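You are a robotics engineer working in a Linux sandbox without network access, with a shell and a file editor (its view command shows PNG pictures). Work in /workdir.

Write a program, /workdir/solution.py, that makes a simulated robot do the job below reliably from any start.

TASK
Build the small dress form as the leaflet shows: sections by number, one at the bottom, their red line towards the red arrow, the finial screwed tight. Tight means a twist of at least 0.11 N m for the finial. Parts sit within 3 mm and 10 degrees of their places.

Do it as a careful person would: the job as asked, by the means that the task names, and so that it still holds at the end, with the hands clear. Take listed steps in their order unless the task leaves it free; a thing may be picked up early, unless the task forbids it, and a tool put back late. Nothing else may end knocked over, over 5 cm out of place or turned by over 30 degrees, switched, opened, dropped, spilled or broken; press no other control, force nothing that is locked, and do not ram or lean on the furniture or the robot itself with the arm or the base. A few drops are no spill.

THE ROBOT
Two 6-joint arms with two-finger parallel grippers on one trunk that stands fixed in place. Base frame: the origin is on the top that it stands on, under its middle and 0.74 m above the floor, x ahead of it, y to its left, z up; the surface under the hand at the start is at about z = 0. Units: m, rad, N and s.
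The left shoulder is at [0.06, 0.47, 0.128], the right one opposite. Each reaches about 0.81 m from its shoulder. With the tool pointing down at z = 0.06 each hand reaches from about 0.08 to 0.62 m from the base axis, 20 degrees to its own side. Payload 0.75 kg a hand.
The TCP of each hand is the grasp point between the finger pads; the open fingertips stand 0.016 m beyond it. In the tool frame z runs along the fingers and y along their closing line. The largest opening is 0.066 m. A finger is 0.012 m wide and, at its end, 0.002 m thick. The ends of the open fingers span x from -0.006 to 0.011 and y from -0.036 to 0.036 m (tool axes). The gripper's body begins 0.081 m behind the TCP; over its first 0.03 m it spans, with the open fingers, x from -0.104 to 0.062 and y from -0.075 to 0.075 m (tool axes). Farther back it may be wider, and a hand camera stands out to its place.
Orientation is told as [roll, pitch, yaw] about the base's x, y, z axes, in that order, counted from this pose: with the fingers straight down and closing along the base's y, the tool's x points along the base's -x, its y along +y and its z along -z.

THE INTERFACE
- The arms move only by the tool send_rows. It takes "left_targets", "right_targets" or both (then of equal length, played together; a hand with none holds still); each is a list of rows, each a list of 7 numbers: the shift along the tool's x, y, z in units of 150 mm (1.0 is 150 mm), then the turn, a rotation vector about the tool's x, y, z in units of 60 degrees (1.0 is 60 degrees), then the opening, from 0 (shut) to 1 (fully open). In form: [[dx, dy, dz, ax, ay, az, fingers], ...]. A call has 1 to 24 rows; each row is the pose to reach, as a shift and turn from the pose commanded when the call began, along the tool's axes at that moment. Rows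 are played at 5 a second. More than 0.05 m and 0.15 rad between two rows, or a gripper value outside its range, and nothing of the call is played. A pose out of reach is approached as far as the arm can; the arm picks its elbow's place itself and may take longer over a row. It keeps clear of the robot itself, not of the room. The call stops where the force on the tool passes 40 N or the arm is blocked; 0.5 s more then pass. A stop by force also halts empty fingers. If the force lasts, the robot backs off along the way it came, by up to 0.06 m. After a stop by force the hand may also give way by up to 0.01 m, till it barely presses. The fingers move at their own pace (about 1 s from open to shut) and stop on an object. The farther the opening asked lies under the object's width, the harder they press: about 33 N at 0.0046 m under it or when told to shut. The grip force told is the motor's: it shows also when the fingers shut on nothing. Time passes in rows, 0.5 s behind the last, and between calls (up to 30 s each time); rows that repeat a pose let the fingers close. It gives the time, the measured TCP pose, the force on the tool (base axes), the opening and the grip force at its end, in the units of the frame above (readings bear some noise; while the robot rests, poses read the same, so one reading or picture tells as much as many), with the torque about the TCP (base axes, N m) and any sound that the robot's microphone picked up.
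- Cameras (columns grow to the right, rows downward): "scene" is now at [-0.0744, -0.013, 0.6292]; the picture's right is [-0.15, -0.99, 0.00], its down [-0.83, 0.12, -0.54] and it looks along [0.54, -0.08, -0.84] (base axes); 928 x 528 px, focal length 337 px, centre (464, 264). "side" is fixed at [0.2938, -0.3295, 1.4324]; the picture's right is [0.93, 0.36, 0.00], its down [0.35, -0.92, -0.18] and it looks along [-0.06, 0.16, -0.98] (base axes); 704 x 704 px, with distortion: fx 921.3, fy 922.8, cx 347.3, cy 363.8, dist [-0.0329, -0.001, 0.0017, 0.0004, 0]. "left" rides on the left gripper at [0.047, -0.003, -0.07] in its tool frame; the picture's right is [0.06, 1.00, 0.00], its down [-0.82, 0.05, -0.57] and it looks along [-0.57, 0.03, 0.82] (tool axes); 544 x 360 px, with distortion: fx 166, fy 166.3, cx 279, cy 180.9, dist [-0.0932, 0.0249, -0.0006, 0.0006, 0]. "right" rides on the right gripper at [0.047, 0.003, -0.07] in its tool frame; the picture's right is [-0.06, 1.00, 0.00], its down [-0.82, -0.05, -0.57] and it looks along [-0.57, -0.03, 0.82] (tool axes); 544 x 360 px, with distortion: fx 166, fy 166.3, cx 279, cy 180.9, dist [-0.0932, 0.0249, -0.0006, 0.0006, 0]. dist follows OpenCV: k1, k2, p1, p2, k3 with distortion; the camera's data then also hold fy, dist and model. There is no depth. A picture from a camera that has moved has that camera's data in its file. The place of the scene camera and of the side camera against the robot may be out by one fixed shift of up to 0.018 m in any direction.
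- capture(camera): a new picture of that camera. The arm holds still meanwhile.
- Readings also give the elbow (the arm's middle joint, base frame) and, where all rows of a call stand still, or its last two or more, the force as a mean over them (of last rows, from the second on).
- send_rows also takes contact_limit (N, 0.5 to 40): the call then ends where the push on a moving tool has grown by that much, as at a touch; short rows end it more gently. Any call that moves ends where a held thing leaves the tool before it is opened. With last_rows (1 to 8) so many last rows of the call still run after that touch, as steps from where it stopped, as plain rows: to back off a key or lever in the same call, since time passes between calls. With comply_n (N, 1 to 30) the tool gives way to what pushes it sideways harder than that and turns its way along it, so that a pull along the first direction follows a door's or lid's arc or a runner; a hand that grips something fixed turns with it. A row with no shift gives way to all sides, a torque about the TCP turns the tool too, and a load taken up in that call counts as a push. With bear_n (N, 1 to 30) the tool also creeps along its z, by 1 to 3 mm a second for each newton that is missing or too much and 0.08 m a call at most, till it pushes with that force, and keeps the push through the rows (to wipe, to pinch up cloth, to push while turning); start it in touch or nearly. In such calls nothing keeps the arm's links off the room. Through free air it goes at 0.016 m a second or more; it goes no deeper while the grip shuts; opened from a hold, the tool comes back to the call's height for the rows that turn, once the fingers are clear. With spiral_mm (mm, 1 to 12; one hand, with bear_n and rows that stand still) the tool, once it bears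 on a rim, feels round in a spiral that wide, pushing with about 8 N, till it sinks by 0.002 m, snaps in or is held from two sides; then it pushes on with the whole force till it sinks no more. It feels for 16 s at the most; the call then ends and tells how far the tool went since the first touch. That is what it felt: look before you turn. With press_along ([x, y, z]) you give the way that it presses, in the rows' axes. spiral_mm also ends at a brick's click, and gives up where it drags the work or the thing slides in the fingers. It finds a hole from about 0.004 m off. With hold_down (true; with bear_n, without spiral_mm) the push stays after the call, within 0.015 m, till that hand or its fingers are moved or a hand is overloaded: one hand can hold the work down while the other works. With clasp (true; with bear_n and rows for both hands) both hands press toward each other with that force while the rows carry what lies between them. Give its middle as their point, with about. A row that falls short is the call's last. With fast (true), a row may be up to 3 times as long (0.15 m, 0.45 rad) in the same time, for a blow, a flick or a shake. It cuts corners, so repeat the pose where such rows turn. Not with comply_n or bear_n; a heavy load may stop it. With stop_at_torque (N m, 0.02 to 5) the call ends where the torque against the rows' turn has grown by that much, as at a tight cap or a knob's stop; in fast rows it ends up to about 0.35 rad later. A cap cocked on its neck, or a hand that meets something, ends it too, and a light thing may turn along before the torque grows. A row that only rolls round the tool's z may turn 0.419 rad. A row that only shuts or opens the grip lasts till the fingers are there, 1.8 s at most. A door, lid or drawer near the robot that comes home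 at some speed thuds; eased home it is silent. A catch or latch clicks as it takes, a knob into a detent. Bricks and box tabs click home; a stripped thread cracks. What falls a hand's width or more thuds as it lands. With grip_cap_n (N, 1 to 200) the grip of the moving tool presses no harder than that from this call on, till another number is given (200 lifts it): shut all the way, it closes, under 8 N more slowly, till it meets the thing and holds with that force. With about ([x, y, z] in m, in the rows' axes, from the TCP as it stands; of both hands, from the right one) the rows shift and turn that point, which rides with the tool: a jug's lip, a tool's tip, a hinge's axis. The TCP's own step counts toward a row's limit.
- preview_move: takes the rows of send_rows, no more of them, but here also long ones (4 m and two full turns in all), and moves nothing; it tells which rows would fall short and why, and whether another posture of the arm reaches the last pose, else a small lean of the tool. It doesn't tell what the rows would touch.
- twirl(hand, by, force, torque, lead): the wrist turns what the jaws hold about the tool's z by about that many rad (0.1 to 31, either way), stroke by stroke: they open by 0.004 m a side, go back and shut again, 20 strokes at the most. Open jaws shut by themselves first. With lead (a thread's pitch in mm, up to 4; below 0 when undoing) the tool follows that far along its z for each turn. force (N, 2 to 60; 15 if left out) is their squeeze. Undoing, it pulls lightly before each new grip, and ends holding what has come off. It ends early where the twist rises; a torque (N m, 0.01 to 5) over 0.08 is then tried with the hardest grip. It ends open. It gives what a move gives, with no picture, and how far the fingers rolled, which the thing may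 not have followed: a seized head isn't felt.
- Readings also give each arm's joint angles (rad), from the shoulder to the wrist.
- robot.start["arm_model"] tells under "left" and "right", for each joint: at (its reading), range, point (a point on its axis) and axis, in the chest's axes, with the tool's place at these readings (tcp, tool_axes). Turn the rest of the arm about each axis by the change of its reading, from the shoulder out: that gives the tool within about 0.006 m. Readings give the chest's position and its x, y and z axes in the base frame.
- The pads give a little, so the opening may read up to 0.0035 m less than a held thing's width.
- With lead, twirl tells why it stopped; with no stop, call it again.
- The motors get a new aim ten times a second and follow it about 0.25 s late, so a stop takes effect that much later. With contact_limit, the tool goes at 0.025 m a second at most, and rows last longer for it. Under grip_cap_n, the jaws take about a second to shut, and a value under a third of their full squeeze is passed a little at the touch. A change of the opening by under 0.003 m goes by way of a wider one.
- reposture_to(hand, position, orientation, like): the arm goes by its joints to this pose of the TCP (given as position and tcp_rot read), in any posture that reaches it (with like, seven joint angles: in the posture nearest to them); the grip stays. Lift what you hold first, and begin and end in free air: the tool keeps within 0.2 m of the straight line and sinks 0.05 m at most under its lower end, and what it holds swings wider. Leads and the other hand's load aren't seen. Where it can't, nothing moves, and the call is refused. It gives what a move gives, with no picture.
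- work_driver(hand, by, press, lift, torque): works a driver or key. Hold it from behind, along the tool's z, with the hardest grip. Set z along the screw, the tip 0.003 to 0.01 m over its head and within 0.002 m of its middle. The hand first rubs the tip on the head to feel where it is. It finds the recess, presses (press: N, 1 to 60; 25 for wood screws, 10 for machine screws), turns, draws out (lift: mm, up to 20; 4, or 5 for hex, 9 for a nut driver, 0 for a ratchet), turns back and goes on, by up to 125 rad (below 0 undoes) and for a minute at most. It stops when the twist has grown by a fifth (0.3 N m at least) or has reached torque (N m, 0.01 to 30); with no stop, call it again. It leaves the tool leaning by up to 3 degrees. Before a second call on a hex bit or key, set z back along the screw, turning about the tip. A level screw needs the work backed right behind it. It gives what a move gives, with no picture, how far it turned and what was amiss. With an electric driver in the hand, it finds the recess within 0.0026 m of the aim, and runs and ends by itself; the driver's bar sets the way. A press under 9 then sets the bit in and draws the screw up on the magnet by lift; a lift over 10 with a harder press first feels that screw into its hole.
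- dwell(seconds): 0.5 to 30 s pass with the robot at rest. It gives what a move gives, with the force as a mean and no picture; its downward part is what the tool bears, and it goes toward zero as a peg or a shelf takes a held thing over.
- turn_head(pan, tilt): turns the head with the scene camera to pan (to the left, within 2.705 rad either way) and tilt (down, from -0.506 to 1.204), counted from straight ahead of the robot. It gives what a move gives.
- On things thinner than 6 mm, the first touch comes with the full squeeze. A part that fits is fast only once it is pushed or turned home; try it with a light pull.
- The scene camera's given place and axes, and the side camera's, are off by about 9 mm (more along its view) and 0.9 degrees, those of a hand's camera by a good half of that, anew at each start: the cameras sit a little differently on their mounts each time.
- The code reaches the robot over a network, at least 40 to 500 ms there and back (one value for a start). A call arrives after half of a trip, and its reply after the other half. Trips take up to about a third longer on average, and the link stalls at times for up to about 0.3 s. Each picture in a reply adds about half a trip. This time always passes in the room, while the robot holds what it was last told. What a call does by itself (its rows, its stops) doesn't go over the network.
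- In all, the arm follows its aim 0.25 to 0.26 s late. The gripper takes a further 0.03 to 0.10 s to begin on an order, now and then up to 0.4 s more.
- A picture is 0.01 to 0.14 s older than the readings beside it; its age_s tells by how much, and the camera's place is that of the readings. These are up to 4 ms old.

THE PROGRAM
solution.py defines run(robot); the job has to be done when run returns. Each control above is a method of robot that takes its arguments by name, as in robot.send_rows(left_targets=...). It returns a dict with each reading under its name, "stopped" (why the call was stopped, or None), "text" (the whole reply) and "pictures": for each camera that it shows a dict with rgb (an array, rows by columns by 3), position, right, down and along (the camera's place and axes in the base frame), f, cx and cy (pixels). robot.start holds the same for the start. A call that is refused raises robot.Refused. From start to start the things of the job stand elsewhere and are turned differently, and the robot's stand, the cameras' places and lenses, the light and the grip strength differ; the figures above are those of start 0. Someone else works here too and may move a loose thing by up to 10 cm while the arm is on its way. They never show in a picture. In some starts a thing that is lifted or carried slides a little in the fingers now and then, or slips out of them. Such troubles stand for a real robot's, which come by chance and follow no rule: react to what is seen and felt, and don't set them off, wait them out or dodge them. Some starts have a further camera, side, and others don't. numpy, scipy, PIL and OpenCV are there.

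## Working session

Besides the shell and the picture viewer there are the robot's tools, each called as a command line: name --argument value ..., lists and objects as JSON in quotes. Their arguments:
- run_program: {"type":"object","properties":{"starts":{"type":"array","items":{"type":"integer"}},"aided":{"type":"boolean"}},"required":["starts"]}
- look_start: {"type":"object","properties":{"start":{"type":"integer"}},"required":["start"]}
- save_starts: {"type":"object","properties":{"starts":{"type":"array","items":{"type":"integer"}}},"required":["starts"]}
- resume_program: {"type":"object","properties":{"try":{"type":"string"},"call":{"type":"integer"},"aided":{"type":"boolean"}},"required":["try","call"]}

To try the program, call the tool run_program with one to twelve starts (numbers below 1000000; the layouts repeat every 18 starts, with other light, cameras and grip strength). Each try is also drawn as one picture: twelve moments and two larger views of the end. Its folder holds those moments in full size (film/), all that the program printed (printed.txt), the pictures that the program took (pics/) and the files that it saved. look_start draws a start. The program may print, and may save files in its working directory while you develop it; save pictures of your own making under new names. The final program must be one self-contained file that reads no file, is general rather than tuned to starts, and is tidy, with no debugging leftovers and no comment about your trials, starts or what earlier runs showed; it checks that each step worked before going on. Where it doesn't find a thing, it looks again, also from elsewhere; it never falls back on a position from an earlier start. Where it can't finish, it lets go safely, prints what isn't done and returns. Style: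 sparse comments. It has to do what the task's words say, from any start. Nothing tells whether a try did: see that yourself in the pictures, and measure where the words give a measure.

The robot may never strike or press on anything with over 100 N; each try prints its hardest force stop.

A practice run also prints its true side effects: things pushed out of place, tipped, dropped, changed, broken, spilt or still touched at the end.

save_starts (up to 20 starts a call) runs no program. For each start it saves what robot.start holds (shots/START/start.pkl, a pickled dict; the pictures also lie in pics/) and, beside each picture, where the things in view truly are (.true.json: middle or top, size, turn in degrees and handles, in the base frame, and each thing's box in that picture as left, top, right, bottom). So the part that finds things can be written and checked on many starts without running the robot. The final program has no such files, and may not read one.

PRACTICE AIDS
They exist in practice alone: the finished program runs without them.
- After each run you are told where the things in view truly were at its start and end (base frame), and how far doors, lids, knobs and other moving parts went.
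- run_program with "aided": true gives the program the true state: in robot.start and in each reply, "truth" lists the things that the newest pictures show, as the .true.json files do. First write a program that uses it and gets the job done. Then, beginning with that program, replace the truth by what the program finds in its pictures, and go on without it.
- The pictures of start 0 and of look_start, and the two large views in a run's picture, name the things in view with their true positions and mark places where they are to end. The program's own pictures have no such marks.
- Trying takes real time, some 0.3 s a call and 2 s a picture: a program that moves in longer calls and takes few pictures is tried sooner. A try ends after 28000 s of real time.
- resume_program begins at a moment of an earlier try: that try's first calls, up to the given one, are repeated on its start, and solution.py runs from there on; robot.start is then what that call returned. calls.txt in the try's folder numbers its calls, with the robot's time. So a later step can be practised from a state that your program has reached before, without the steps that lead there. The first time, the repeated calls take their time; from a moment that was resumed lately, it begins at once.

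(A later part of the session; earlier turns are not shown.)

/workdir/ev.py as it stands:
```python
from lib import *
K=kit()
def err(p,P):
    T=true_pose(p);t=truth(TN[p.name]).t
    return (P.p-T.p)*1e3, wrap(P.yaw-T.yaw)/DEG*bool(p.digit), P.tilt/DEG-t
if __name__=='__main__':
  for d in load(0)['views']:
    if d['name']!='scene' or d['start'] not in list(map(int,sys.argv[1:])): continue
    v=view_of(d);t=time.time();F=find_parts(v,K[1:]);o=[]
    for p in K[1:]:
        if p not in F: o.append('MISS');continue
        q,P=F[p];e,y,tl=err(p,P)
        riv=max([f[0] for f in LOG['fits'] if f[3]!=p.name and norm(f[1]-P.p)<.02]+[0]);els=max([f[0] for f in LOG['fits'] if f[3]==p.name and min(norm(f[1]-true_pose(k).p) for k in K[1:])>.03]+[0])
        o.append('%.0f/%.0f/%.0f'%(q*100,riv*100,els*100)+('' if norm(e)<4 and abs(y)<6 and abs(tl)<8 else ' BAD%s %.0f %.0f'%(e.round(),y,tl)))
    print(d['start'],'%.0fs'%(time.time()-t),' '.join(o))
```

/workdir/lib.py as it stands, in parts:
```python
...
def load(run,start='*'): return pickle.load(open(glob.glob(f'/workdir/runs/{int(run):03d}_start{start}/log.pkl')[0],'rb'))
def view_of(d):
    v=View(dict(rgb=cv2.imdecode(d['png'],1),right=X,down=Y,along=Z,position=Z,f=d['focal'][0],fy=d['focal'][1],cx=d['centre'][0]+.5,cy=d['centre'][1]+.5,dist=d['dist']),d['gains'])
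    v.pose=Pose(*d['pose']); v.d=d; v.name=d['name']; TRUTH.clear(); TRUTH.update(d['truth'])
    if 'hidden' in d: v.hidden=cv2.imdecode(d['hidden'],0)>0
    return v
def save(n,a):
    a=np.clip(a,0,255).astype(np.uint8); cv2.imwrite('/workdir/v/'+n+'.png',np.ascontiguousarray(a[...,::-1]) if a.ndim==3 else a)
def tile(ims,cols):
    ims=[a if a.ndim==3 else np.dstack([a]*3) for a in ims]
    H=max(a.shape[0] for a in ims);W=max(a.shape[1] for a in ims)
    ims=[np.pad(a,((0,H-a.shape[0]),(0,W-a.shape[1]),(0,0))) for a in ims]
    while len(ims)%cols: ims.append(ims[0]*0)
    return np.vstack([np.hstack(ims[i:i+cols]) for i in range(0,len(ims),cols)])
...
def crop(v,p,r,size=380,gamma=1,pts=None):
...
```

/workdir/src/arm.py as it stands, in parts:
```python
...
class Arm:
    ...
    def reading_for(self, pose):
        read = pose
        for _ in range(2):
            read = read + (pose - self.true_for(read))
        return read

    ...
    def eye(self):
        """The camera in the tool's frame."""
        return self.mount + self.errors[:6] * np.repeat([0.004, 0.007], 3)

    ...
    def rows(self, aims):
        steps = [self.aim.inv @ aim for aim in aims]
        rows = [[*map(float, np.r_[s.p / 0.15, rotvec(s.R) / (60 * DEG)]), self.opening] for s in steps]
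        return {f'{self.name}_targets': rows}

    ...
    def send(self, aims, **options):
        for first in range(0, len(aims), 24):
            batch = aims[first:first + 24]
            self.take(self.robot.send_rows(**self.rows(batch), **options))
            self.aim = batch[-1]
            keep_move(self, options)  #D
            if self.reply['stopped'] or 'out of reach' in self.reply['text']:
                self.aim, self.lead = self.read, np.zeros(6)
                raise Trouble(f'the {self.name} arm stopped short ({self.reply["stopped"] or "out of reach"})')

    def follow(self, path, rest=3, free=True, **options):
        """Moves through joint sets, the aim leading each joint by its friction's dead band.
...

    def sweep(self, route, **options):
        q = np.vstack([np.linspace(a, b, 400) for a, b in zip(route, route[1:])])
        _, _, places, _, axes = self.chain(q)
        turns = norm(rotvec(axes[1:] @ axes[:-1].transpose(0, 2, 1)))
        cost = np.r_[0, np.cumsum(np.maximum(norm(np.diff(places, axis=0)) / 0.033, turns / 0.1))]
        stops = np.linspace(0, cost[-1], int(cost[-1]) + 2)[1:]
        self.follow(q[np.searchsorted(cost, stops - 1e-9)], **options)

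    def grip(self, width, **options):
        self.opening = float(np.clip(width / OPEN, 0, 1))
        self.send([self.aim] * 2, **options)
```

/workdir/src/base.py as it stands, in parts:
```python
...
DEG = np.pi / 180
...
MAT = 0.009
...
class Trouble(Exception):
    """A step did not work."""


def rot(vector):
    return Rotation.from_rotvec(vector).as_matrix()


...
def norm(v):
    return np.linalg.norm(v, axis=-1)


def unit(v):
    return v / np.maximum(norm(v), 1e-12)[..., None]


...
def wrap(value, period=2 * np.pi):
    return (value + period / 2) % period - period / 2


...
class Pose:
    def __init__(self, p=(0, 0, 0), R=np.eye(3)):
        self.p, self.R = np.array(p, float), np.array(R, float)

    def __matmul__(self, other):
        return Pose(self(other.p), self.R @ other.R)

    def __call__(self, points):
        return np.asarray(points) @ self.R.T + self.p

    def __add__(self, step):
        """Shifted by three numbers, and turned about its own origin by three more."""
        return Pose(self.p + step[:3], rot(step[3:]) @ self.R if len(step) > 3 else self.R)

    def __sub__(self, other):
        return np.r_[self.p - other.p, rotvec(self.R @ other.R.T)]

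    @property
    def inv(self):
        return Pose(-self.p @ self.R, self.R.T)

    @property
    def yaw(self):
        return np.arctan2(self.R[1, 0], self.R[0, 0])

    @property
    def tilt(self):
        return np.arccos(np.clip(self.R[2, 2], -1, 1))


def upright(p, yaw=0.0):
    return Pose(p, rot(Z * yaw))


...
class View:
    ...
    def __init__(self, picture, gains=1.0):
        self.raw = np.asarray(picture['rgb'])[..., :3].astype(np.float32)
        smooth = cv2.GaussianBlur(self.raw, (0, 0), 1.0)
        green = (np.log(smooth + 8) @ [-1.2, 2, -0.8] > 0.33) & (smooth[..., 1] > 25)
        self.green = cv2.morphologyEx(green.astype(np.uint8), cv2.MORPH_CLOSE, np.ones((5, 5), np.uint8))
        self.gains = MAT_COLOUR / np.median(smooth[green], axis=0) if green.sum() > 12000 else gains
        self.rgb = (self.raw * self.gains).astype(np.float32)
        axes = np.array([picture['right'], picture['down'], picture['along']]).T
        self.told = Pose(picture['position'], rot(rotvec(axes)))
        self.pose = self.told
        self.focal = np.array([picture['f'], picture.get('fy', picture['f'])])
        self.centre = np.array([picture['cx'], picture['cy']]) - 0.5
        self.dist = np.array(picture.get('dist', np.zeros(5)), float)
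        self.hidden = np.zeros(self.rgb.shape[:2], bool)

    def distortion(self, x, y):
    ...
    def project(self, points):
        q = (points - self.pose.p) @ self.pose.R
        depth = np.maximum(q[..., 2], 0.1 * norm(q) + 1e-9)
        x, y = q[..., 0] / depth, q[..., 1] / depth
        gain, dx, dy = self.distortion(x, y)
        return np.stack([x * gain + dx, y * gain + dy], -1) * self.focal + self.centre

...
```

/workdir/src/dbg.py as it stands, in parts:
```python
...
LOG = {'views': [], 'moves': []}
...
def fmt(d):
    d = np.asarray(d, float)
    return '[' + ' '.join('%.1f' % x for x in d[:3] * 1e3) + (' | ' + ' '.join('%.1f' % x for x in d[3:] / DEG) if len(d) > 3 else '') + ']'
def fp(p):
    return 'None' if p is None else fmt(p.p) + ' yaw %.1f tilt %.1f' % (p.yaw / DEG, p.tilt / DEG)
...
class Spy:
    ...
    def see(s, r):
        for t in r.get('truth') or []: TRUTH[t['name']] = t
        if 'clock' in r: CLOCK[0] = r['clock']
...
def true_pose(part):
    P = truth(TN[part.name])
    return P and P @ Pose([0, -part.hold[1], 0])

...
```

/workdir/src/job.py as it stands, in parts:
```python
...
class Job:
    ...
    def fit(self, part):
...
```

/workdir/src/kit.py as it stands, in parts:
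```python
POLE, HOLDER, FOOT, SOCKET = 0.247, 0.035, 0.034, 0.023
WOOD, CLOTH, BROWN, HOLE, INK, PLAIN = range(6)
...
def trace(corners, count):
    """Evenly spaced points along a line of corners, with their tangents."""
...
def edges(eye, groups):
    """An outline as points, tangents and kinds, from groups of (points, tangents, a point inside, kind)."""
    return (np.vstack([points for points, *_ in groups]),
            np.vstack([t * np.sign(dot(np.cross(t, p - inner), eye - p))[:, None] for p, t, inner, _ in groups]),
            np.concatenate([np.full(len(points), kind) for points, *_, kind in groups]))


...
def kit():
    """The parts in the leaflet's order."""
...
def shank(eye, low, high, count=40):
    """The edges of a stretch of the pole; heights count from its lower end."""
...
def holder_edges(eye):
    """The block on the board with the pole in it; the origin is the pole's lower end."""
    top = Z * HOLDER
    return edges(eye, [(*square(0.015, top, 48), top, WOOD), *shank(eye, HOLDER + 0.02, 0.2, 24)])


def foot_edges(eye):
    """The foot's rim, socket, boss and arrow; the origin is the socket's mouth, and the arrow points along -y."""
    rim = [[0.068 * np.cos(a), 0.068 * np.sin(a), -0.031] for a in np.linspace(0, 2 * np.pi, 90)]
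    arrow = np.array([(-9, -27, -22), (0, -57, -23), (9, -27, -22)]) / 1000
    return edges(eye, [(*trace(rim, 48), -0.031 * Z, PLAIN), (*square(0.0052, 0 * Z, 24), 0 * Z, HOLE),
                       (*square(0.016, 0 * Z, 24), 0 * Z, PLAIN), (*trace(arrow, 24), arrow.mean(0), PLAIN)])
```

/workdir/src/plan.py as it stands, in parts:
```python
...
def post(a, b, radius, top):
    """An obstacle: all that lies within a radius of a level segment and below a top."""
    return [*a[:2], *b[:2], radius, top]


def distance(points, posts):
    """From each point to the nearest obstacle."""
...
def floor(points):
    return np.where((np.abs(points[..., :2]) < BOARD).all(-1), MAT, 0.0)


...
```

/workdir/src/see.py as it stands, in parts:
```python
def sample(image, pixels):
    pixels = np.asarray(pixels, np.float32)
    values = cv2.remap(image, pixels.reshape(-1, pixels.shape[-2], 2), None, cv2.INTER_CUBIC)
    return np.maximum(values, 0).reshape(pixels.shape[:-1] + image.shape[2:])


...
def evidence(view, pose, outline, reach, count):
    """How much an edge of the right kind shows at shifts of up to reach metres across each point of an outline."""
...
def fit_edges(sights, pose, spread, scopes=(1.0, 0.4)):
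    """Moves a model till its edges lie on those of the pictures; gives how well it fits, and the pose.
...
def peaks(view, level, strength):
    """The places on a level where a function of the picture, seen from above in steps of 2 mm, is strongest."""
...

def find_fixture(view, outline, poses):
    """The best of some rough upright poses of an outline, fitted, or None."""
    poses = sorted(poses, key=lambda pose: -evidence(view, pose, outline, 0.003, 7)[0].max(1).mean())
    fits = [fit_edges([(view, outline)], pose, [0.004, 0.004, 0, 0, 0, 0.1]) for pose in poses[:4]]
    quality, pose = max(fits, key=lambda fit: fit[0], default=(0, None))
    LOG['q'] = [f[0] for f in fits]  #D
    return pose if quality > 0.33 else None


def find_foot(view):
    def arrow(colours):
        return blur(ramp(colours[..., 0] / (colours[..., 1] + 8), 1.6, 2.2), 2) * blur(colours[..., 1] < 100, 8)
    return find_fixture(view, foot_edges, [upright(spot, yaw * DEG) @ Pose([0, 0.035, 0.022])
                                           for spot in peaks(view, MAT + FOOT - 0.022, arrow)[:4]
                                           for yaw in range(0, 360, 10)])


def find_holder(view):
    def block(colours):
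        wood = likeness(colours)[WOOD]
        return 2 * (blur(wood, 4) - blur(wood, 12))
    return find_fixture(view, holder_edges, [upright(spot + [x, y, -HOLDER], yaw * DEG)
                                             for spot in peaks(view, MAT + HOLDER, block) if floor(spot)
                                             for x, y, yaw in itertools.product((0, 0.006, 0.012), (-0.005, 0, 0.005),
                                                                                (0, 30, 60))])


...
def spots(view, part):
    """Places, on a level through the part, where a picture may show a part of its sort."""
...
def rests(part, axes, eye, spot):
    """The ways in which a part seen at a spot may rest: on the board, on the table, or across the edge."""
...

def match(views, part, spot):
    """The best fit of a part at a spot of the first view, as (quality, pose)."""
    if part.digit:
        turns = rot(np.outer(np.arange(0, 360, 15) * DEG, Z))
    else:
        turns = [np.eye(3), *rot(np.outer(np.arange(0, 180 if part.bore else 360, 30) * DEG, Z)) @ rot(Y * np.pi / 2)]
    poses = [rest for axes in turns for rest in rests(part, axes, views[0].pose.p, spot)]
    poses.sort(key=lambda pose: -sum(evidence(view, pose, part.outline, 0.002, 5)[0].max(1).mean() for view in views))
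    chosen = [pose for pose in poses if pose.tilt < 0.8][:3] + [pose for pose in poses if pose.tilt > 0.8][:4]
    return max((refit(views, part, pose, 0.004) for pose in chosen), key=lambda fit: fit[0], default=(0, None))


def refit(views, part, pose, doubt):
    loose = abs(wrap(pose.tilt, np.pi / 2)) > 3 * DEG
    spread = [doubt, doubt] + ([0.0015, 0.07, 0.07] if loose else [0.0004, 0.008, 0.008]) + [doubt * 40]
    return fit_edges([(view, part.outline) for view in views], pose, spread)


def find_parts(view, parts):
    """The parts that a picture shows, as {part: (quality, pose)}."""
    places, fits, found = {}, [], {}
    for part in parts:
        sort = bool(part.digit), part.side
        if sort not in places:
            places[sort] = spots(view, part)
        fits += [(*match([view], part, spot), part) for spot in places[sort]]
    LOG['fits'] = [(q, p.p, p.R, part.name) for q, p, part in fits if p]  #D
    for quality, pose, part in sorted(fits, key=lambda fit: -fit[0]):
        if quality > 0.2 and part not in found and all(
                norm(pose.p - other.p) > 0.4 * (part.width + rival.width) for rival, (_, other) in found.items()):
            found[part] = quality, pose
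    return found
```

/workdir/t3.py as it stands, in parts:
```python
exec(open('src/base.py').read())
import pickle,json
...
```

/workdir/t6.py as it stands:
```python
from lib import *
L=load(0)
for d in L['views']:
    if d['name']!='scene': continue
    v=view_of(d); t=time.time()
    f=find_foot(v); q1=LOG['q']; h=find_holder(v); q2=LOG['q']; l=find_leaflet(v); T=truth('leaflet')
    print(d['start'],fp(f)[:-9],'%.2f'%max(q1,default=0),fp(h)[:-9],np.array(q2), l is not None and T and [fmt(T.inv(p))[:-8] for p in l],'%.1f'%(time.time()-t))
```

View /workdir/v/a.png

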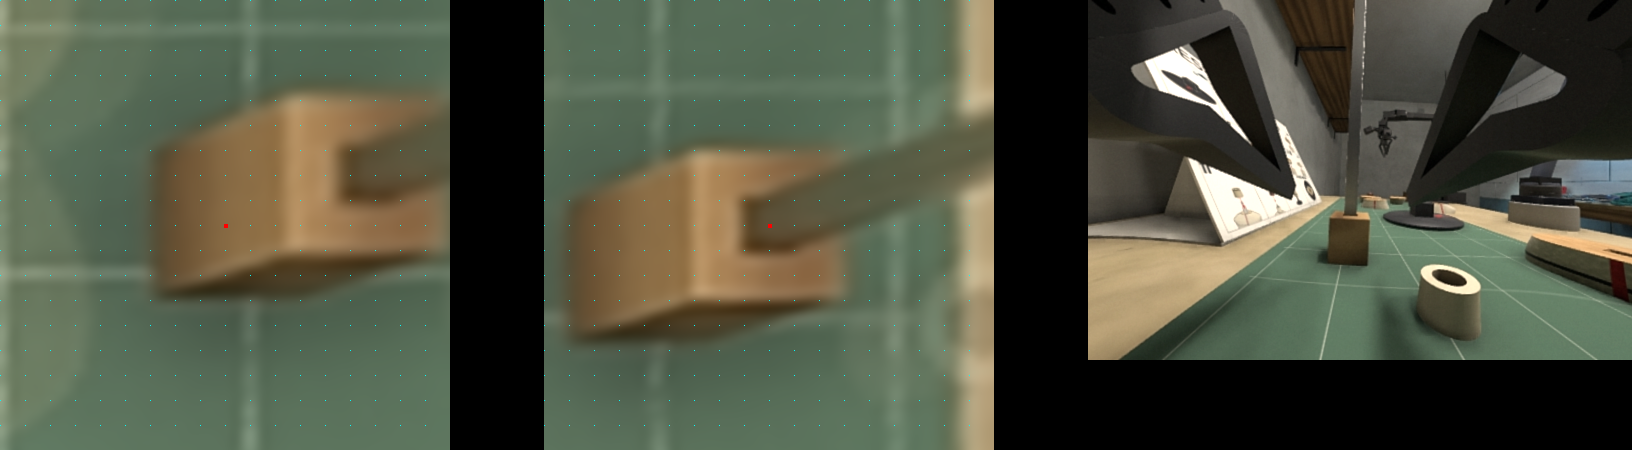

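```bash
cd /workdir && python3 - <<'E'
s=open('src/kit.py').read()
a=s.index('    top = Z * HOLDER'); b=s.index('def foot_edges')
s=s[:a]+'''    middle = Z * HOLDER / 2
    faces = [sign * half for half in (0.015 * X, 0.015 * Y, middle) for sign in (1, -1)]
    groups = shank(eye, HOLDER + 0.02, 0.15, 24)
    for seen, unseen in itertools.product(faces, repeat=2):
        if seen @ unseen == 0 and seen @ (eye - middle - seen) > 0 > unseen @ (eye - middle - unseen):
            along = 0.015 * unit(np.cross(seen, unseen))
            groups.append((*trace(middle + seen + unseen + [along, -along], 10), middle, WOOD))
    return edges(eye, groups)


'''+s[b:]
open('src/kit.py','w').write(s)
s=open('src/see.py').read()
s=s.replace('''    return find_fixture(view, holder_edges, [upright(spot + [x, y, -HOLDER], yaw * DEG)
                                             for spot in peaks(view, MAT + HOLDER, block) if floor(spot)
                                             for x, y, yaw in itertools.product((0, 0.006, 0.012), (-0.005, 0, 0.005),
                                                                                (0, 30, 60))])''','''    return find_fixture(view, holder_edges, 0, [upright(spot + [x, y, -HOLDER / 2])
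                                                for spot in peaks(view, MAT + HOLDER / 2, block) if floor(spot)
                                                for x in np.linspace(-0.012, 0.012, 5) for y in (-0.005, 0, 0.005)])''')
s=s.replace("def find_fixture(view, outline, poses):","def find_fixture(view, outline, turn, poses):").replace("[0.004, 0.004, 0, 0, 0, 0.1]) for pose in poses[:4]","[0.004, 0.004, 0, 0, 0, turn]) for pose in poses[:4]")
s=s.replace('''    return find_fixture(view, foot_edges, [upright(spot, yaw * DEG) @ Pose([0, 0.035, 0.022])
                                           for spot in peaks(view, MAT + FOOT - 0.022, arrow)[:4]
                                           for yaw in range(0, 360, 10)])''','''    return find_fixture(view, foot_edges, 0.1, [upright(spot, yaw * DEG) @ Pose([0, 0.035, 0.022])
                                                for spot in peaks(view, MAT + FOOT - 0.022, arrow)[:4]
                                                for yaw in range(0, 360, 10)])''')
a=s.index('def match(')
s=s[:a]+'''def refit(views, part, pose, doubt):
    """The fit of a resting part near a pose; odd ways of resting count a little less."""
    askew = abs(wrap(pose.tilt, np.pi / 2)) > 3 * DEG
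    spread = [doubt, doubt] + ([0.0015, 0.07, 0.07] if askew else [0.0004, 0.008, 0.008]) + [doubt * 40]
    quality, pose = fit_edges([(view, part.outline) for view in views], pose, spread)
    return quality - 0.015 * askew - 0.015 * (pose.tilt > 0.8), pose


def match(views, part, spot, least=0.3):
    """The best fit of a part at a spot of the first view, as (quality, pose)."""
    if part.digit:
        turns = rot(np.outer(np.arange(0, 360, 15) * DEG, Z))
    else:
        turns = [np.eye(3), *rot(np.outer(np.arange(0, 180 if part.bore else 360, 30) * DEG, Z)) @ rot(Y * np.pi / 2)]
    rough = [(np.mean([evidence(view, rest, part.outline, 0.002, 5)[0].max(1).mean() for view in views]), rest)
             for axes in turns for rest in rests(part, axes, views[0].pose.p, spot)]
    poses = [pose for quality, pose in sorted(rough, key=lambda fit: -fit[0]) if quality > least * 0.7]
    chosen = [pose for pose in poses if pose.tilt < 0.8][:3] + [pose for pose in poses if pose.tilt > 0.8][:5]
    return max((refit(views, part, pose, 0.004) for pose in chosen), key=lambda fit: fit[0], default=(0, None))


def find_parts(view, parts, taken):
    """Those of the parts that a picture shows outside some obstacles, as {part: (quality, pose)}."""
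    places, fits, found = {}, [], {}
    for part in parts:
        sort = bool(part.digit), part.side
        if sort not in places:
            places[sort] = [spot for spot in spots(view, part) if distance(spot - 0.02 * Z, taken) > 0][:16]
        fits += [(*match([view], part, spot), part) for spot in places[sort]
                 if all(norm(spot - mirage) > 0.03 for mirage in part.mirages)]
    LOG['fits'] = [(q, p.p, p.R, part.name) for q, p, part in fits if p]  #D
    for quality, pose, part in sorted(fits, key=lambda fit: -fit[0] - 0.1 * bool(fit[2].digit)):
        if quality > 0.3 and part not in found and all(
                norm(pose.p - other.p) > 0.45 * (part.width + rival.width) for rival, (_, other) in found.items()):
            found[part] = quality, pose
    return found
'''
open('src/see.py','w').write(s)
s=open('ev.py').read().replace("find_parts(v,K[1:])","find_parts(v,K[1:],[post([-.05,0],[-.05,0],.068,.025),post([.07,.16],[.07,.16],.02,.044)])")
open('ev.py','w').write(s)
E
export OMP_NUM_THREADS=1; (python3 t6.py | cut -d']' -f2,3 | cut -c16- | paste - - > /tmp/o1) & python3 ev.py $(seq 0 17); wait; cat /tmp/o1
```

```text
0 13s 67/55/35 62/45/21 57/45/18 61/44/21 59/39/24 60/42/18 65/49/19 61/31/29 68/0/42 80/39/39
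1 15s 67/64/41 BAD[-7.  4.  7.] 0 14 70/47/28 71/50/24 68/46/24 70/49/24 78/46/23 66/51/21 63/33/28 46/0/46 BAD[327.  45.  -5.] -0 90 84/50/45
2 12s 76/64/36 68/46/16 68/47/0 67/47/0 69/48/15 68/48/14 62/47/0 63/34/20 74/0/42 81/56/38 BAD[-6.  1.  0.] 0 -1
3 11s 70/55/33 64/45/0 63/46/0 61/42/0 53/38/0 64/44/0 66/49/0 63/35/0 67/0/36 77/51/40
4 12s 69/56/34 62/46/0 62/42/0 61/42/0 64/43/0 64/44/0 60/44/0 61/33/0 70/0/40 77/49/35 BAD[-5. -0. -1.] 0 -0
5 13s 63/46/35 56/45/19 68/51/17 66/44/17 70/48/18 66/46/17 69/53/17 67/34/22 48/0/48 BAD[194. -62.  -5.] -0 90 81/43/38
6 11s 60/57/29 BAD[-6.  3.  7.] 0 -14 65/42/0 63/42/0 65/42/0 65/42/0 66/41/0 60/52/0 59/28/0 68/0/33 37/26/31 BAD[-3.  9.  6.] -0 -10
7 11s 59/50/33 57/43/22 63/45/20 56/40/21 62/43/24 59/47/16 65/48/18 60/29/29 68/0/38 80/41/35
8 13s 65/52/35 70/48/26 67/47/21 68/46/25 62/42/28 68/46/19 68/53/21 63/32/35 43/33/43 BAD[ 185. -300.   -9.] 0 0 78/38/38
9 13s 64/47/36 65/48/0 50/38/0 65/41/0 64/45/0 58/44/0 58/47/0 57/30/0 41/0/41 BAD[  56. -145.   -9.] -0 0 79/42/40
10 12s 67/54/33 57/41/0 69/48/0 69/41/0 62/43/0 68/45/0 70/49/0 65/32/16 76/0/41 76/37/34
11 14s 76/68/32 67/49/22 61/48/23 65/47/20 68/48/21 64/48/21 71/57/18 64/34/32 74/0/40 78/41/37
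12 13s 77/63/32 68/49/20 66/48/18 67/46/17 69/47/18 65/47/17 67/49/18 66/34/19 76/0/40 80/53/37
13 12s 74/65/33 67/46/0 66/49/0 67/41/0 61/39/0 66/43/0 67/50/0 64/31/0 74/0/45 47/29/37 BAD[-3.  3. -2.] 0 90
14 12s 35/42/36 BAD[273. 676. -14.] -0 90 63/45/0 56/42/0 61/41/0 63/42/0 62/41/0 64/46/0 59/28/0 68/0/40 45/36/45 BAD[328. 940.  -2.] 0 90
15 13s 73/64/35 58/47/26 68/51/23 63/45/23 62/41/23 68/46/20 67/51/20 61/34/32 62/0/43 78/43/37
16 16s 73/58/36 62/43/24 64/46/21 70/45/23 63/42/26 71/50/19 72/54/22 65/35/31 41/0/41 BAD[  33. -365.   -5.] -0 -28 85/41/42
17 10s 65/53/31 62/42/0 63/44/0 63/40/0 65/41/0 60/42/0 61/43/0 53/25/0 44/0/44 BAD[ 376. -310.    5.] -0 90 75/35/33
 [70.5 160.3 9.0] yaw 0.0 [0.47 0.47 0.46 0.47	 [70.0 160.3 9.0] yaw 0.0 [0.55 0.55 0.55 0.54
 [70.6 160.7 9.0] yaw 0.0 [0.55 0.54 0.54 0.54	 [70.2 160.6 9.0] yaw 0.0 [0.56 0.56 0.56 0.55
 [71.1 160.4 9.0] yaw 0.0 [0.54 0.53 0.54 0.53	 [71.1 160.4 9.0] yaw 0.0 [0.53 0.54 0.53 0.53
 [71.0 160.6 9.0] yaw 0.0 [0.51 0.5  0.5  0.5 	 [70.8 160.6 9.0] yaw 0.0 [0.53 0.43 0.42 0.52
 [70.7 160.5 9.0] yaw 0.0 [0.57 0.57 0.57 0.57	 [70.6 160.4 9.0] yaw 0.0 [0.57 0.57 0.57 0.56
 [70.8 160.4 9.0] yaw 0.0 [0.53 0.53 0.53 0.52	 [69.6 160.1 9.0] yaw 0.0 [0.61 0.61 0.6  0.6 
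 [71.0 160.4 9.0] yaw 0.0 [0.58 0.57 0.57 0.57	 [70.4 160.3 9.0] yaw 0.0 [0.55 0.55 0.55 0.54
 [70.6 160.1 9.0] yaw 0.0 [0.51 0.51 0.51 0.5 	 [70.4 160.8 9.0] yaw 0.0 [0.54 0.52 0.53 0.52
 [70.6 160.6 9.0] yaw 0.0 [0.54 0.54 0.54 0.53	 [70.8 160.5 9.0] yaw 0.0 [0.51 0.5  0.5  0.5 
 [70.5 160.3 9.0] yaw 0.0 [0.52 0.52 0.51 0.52	 [70.2 160.1 9.0] yaw 0.0 [0.58 0.57 0.58 0.57
 [70.6 160.6 9.0] yaw 0.0 [0.57 0.57 0.57 0.56	 [70.4 160.2 9.0] yaw 0.0 [0.56 0.55 0.55 0.56
 [70.4 160.4 9.0] yaw 0.0 [0.59 0.59 0.59 0.58	 [70.3 160.4 9.0] yaw 0.0 [0.54 0.54 0.53 0.53
 [71.3 160.8 9.0] yaw 0.0 [0.49 0.49 0.48 0.4 	 [70.1 160.6 9.0] yaw 0.0 [0.54 0.54 0.37 0.37
 [70.5 160.3 9.0] yaw 0.0 [0.56 0.56 0.56 0.57	 [70.3 160.6 9.0] yaw 0.0 [0.58 0.58 0.57 0.58
 [70.3 160.5 9.0] yaw 0.0 [0.52 0.52 0.51 0.52	 [70.3 160.3 9.0] yaw 0.0 [0.59 0.59 0.59 0.58
 [70.9 160.4 9.0] yaw 0.0 [0.49 0.48 0.46 0.49	 [70.4 160.3 9.0] yaw 0.0 [0.56 0.57 0.56 0.55
 [70.4 160.6 9.0] yaw 0.0 [0.54 0.54 0.54 0.54	 [70.3 160.8 9.0] yaw 0.0 [0.59 0.59 0.59 0.59
 [71.0 160.6 9.0] yaw 0.0 [0.49 0.48 0.48 0.48	 [71.1 160.4 9.0] yaw 0.0 [0.53 0.53 0.53 0.53
 [70.9 160.3 9.0] yaw 0.0 [0.49 0.49 0.49 0.48	 [70.4 160.3 9.0] yaw 0.0 [0.53 0.53 0.53 0.52
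```

```bash
cd /workdir && cat > t7.py <<'E'
from lib import *
K=kit();L={d['start']:d for d in load(0)['views'] if d['name']=='scene'}
ims=[]
for s,k in ((1,9),(5,9),(8,9),(9,9),(16,9),(17,9),(14,1),(14,10),(6,10),(13,10)):
    v=view_of(L[s]);p=K[k];T=true_pose(p);S=spots(v,p);d=norm(S-T.p)
    print(s,p.name,fp(T),len(S),d.argmin(),fmt(S[d.argmin()]-T.p),'match %.2f'%match([v],p,S[d.argmin()])[0],'%.2f'%match([v],p,S[d.argmin()],0)[0],'refit %.2f'%refit([v],p,T,.002)[0], sample(v.rgb,v.project(T.p)[None]))
    ims.append(crop(v,T.p,30,300))
save('a',tile(ims,5))
E
python3 t7.py
```

```text
1 neck piece [-18.0 307.0 18.0] yaw -175.0 tilt 0.0 128 17 [4.0 5.0 2.0] match 0.78 0.78 refit 0.78 [[241.72 227.74 197.53]]
5 neck piece [114.0 333.0 18.0] yaw 32.0 tilt 0.0 119 18 [4.0 3.0 2.0] match 0.74 0.74 refit 0.75 [[244.41 229.41 196.76]]
8 neck piece [20.0 219.0 18.0] yaw -51.0 tilt 0.0 127 16 [4.0 3.0 2.0] match 0.79 0.79 refit 0.79 [[195.85 187.93 173.47]]
9 neck piece [124.0 182.0 18.0] yaw 160.0 tilt 0.0 132 108 [2.0 70.0 2.0] match 0.28 0.28 refit 0.48 [[70.39 85.37 64.69]]
16 neck piece [149.0 346.0 14.0] yaw 154.0 tilt 0.0 123 23 [-7.0 -4.0 6.0] match 0.60 0.60 refit 0.43 [[194.27 182.86 153.46]]
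17 neck piece [-167.0 103.0 9.0] yaw 179.0 tilt 0.0 104 16 [-1.0 1.0 11.0] match 0.60 0.60 refit 0.61 [[105.68  91.55  69.15]]
14 spacer [106.0 -387.0 29.0] yaw -166.0 tilt 0.0 39 27 [52.0 37.0 -9.0] match 0.20 0.23 refit 0.09 [[57.17 53.95 49.7 ]]
14 finial [19.0 -494.0 16.0] yaw -170.0 tilt 0.0 39 17 [167.0 -8.0 4.0] match 0.19 0.22 refit 0.15 [[57.6  55.26 52.15]]
6 finial [54.0 -461.0 13.0] yaw 176.0 tilt 0.0 23 1 [-10.0 15.0 7.0] match 0.37 0.37 refit 0.24 [[47.38 42.12 36.9 ]]
13 finial [134.0 -396.0 25.0] yaw -142.0 tilt 0.0 28 0 [-6.0 4.0 -5.0] match 0.47 0.47 refit 0.50 [[69.8  56.08 46.04]]
```

View /workdir/v/a.png

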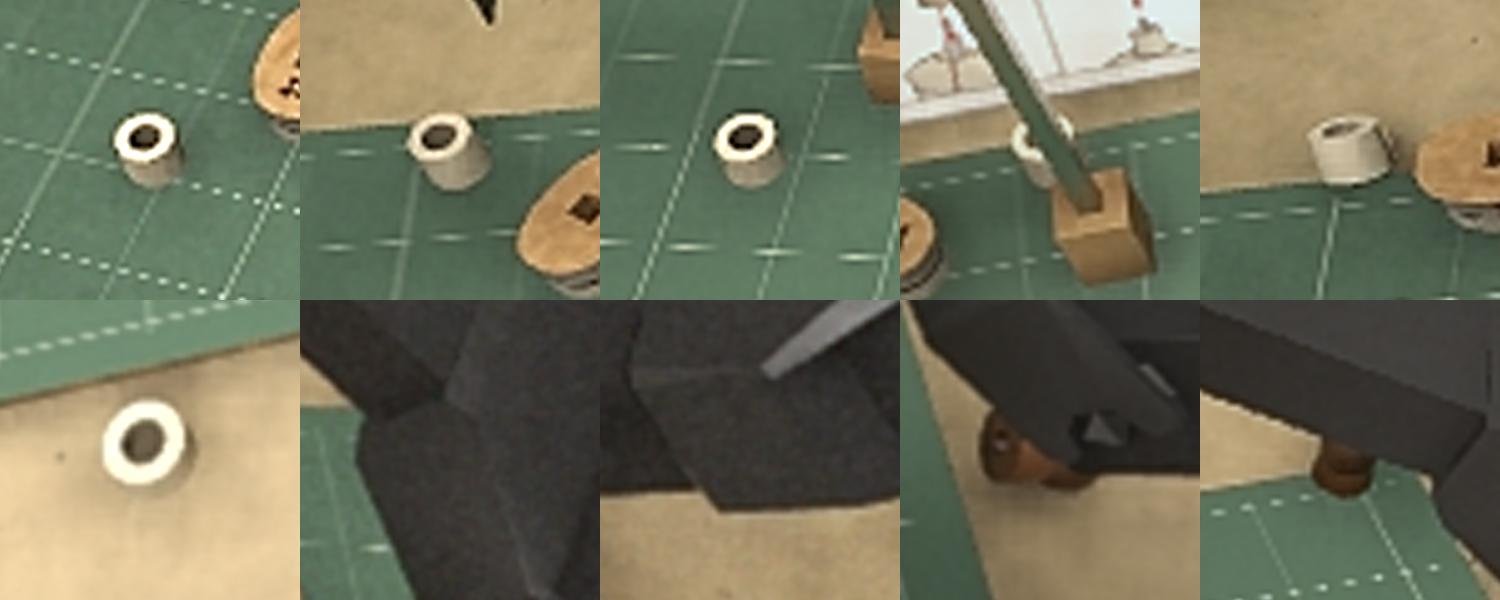

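```bash
cd /workdir && python3 - <<'E'
s=open('src/see.py').read()
s=s.replace('''            places[sort] = [spot for spot in spots(view, part) if distance(spot - 0.02 * Z, taken) > 0][:16]
''','''            places[sort] = [spot for spot in spots(view, part)
                            if distance(np.linspace(spot - 0.004 * Z, view.pose.p, 80), taken).min() > -0.003][:24]
''').replace('"""Those of the parts that a picture shows outside some obstacles, as {part: (quality, pose)}."""','"""Those of the parts that a picture shows beside some known obstacles, as {part: (quality, pose)}."""')
open('src/see.py','w').write(s)

s=open('src/arm.py').read()
s=s.replace('''                raise Trouble(f'the {self.name} arm stopped short ({self.reply["stopped"] or "out of reach"})')
''','''                raise Stopped(f'the {self.name} arm stopped short ({self.reply["stopped"] or "out of reach"})')
''')
s=s.replace('''    def sweep(self, route, **options):
        q = np.vstack''','''    def sweep(self, route, **options):
        self.follow(self.spaced(route), **options)

    def reaches(self, route, poses):
        """Whether the robot would play a route and some poses after it without meeting itself."""
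        path = self.spaced(route)
        aims = self.poses(path[::-len(path) // 16][::-1]) + [self.reading_for(pose) for pose in poses]
        return f'{self.name} hand would fall short' not in self.robot.preview_move(**self.rows(aims))['text']

    def spaced(self, route):
        q = np.vstack''').replace('''        self.follow(q[np.searchsorted(cost, stops - 1e-9)], **options)
''','''        return q[np.searchsorted(cost, stops - 1e-9)]
''')
s=s.replace('''    @property
    def eye(self):''','''    @property
    def held(self):
        return self.pose @ self.in_hand

    @property
    def holding(self):
        return self.load is not None and 0.8 * self.load.width - 0.002 < self.gap < self.load.width + 0.002

    @property
    def eye(self):''')
open('src/arm.py','w').write(s)
s=open('src/base.py').read()
s=s.replace('''    """A step did not work."""
''','''    """A step did not work."""


class Stopped(Trouble):
    """A move ended early."""
''').replace("        self.hidden = np.zeros(self.rgb.shape[:2], bool)\n","")
open('src/base.py','w').write(s)
E
grep -h -m3 -i "preview" runs/00*/printed.txt | cut -c1-400; grep -h -m2 "would fall short" runs/00*/printed.txt | cut -c1-400; grep -n "preview" old/src_013/*.py runs/00[2-9]*/solution.py | head
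```

```text
{'stopped': None, 'text': 'right hand would fall short: row 1 (row 1: joint 5 at its end (1 is at the shoulder); short by 0.122 m and 0.0 rad; no clear posture reaches the last pose from here)', 'right hand would fall short': 'row 1 (row 1: joint 5 at its end (1 is at the shoulder); short by 0.122 m and 0.0 rad; no clear posture reaches the last pose from here)', 'truth': [{'name': 'wooden spacer'
runs/003_start7/solution.py:37:    r=robot.preview_move(right_targets=[[0,0,-3,0,0,0,1]]);print(r)
```

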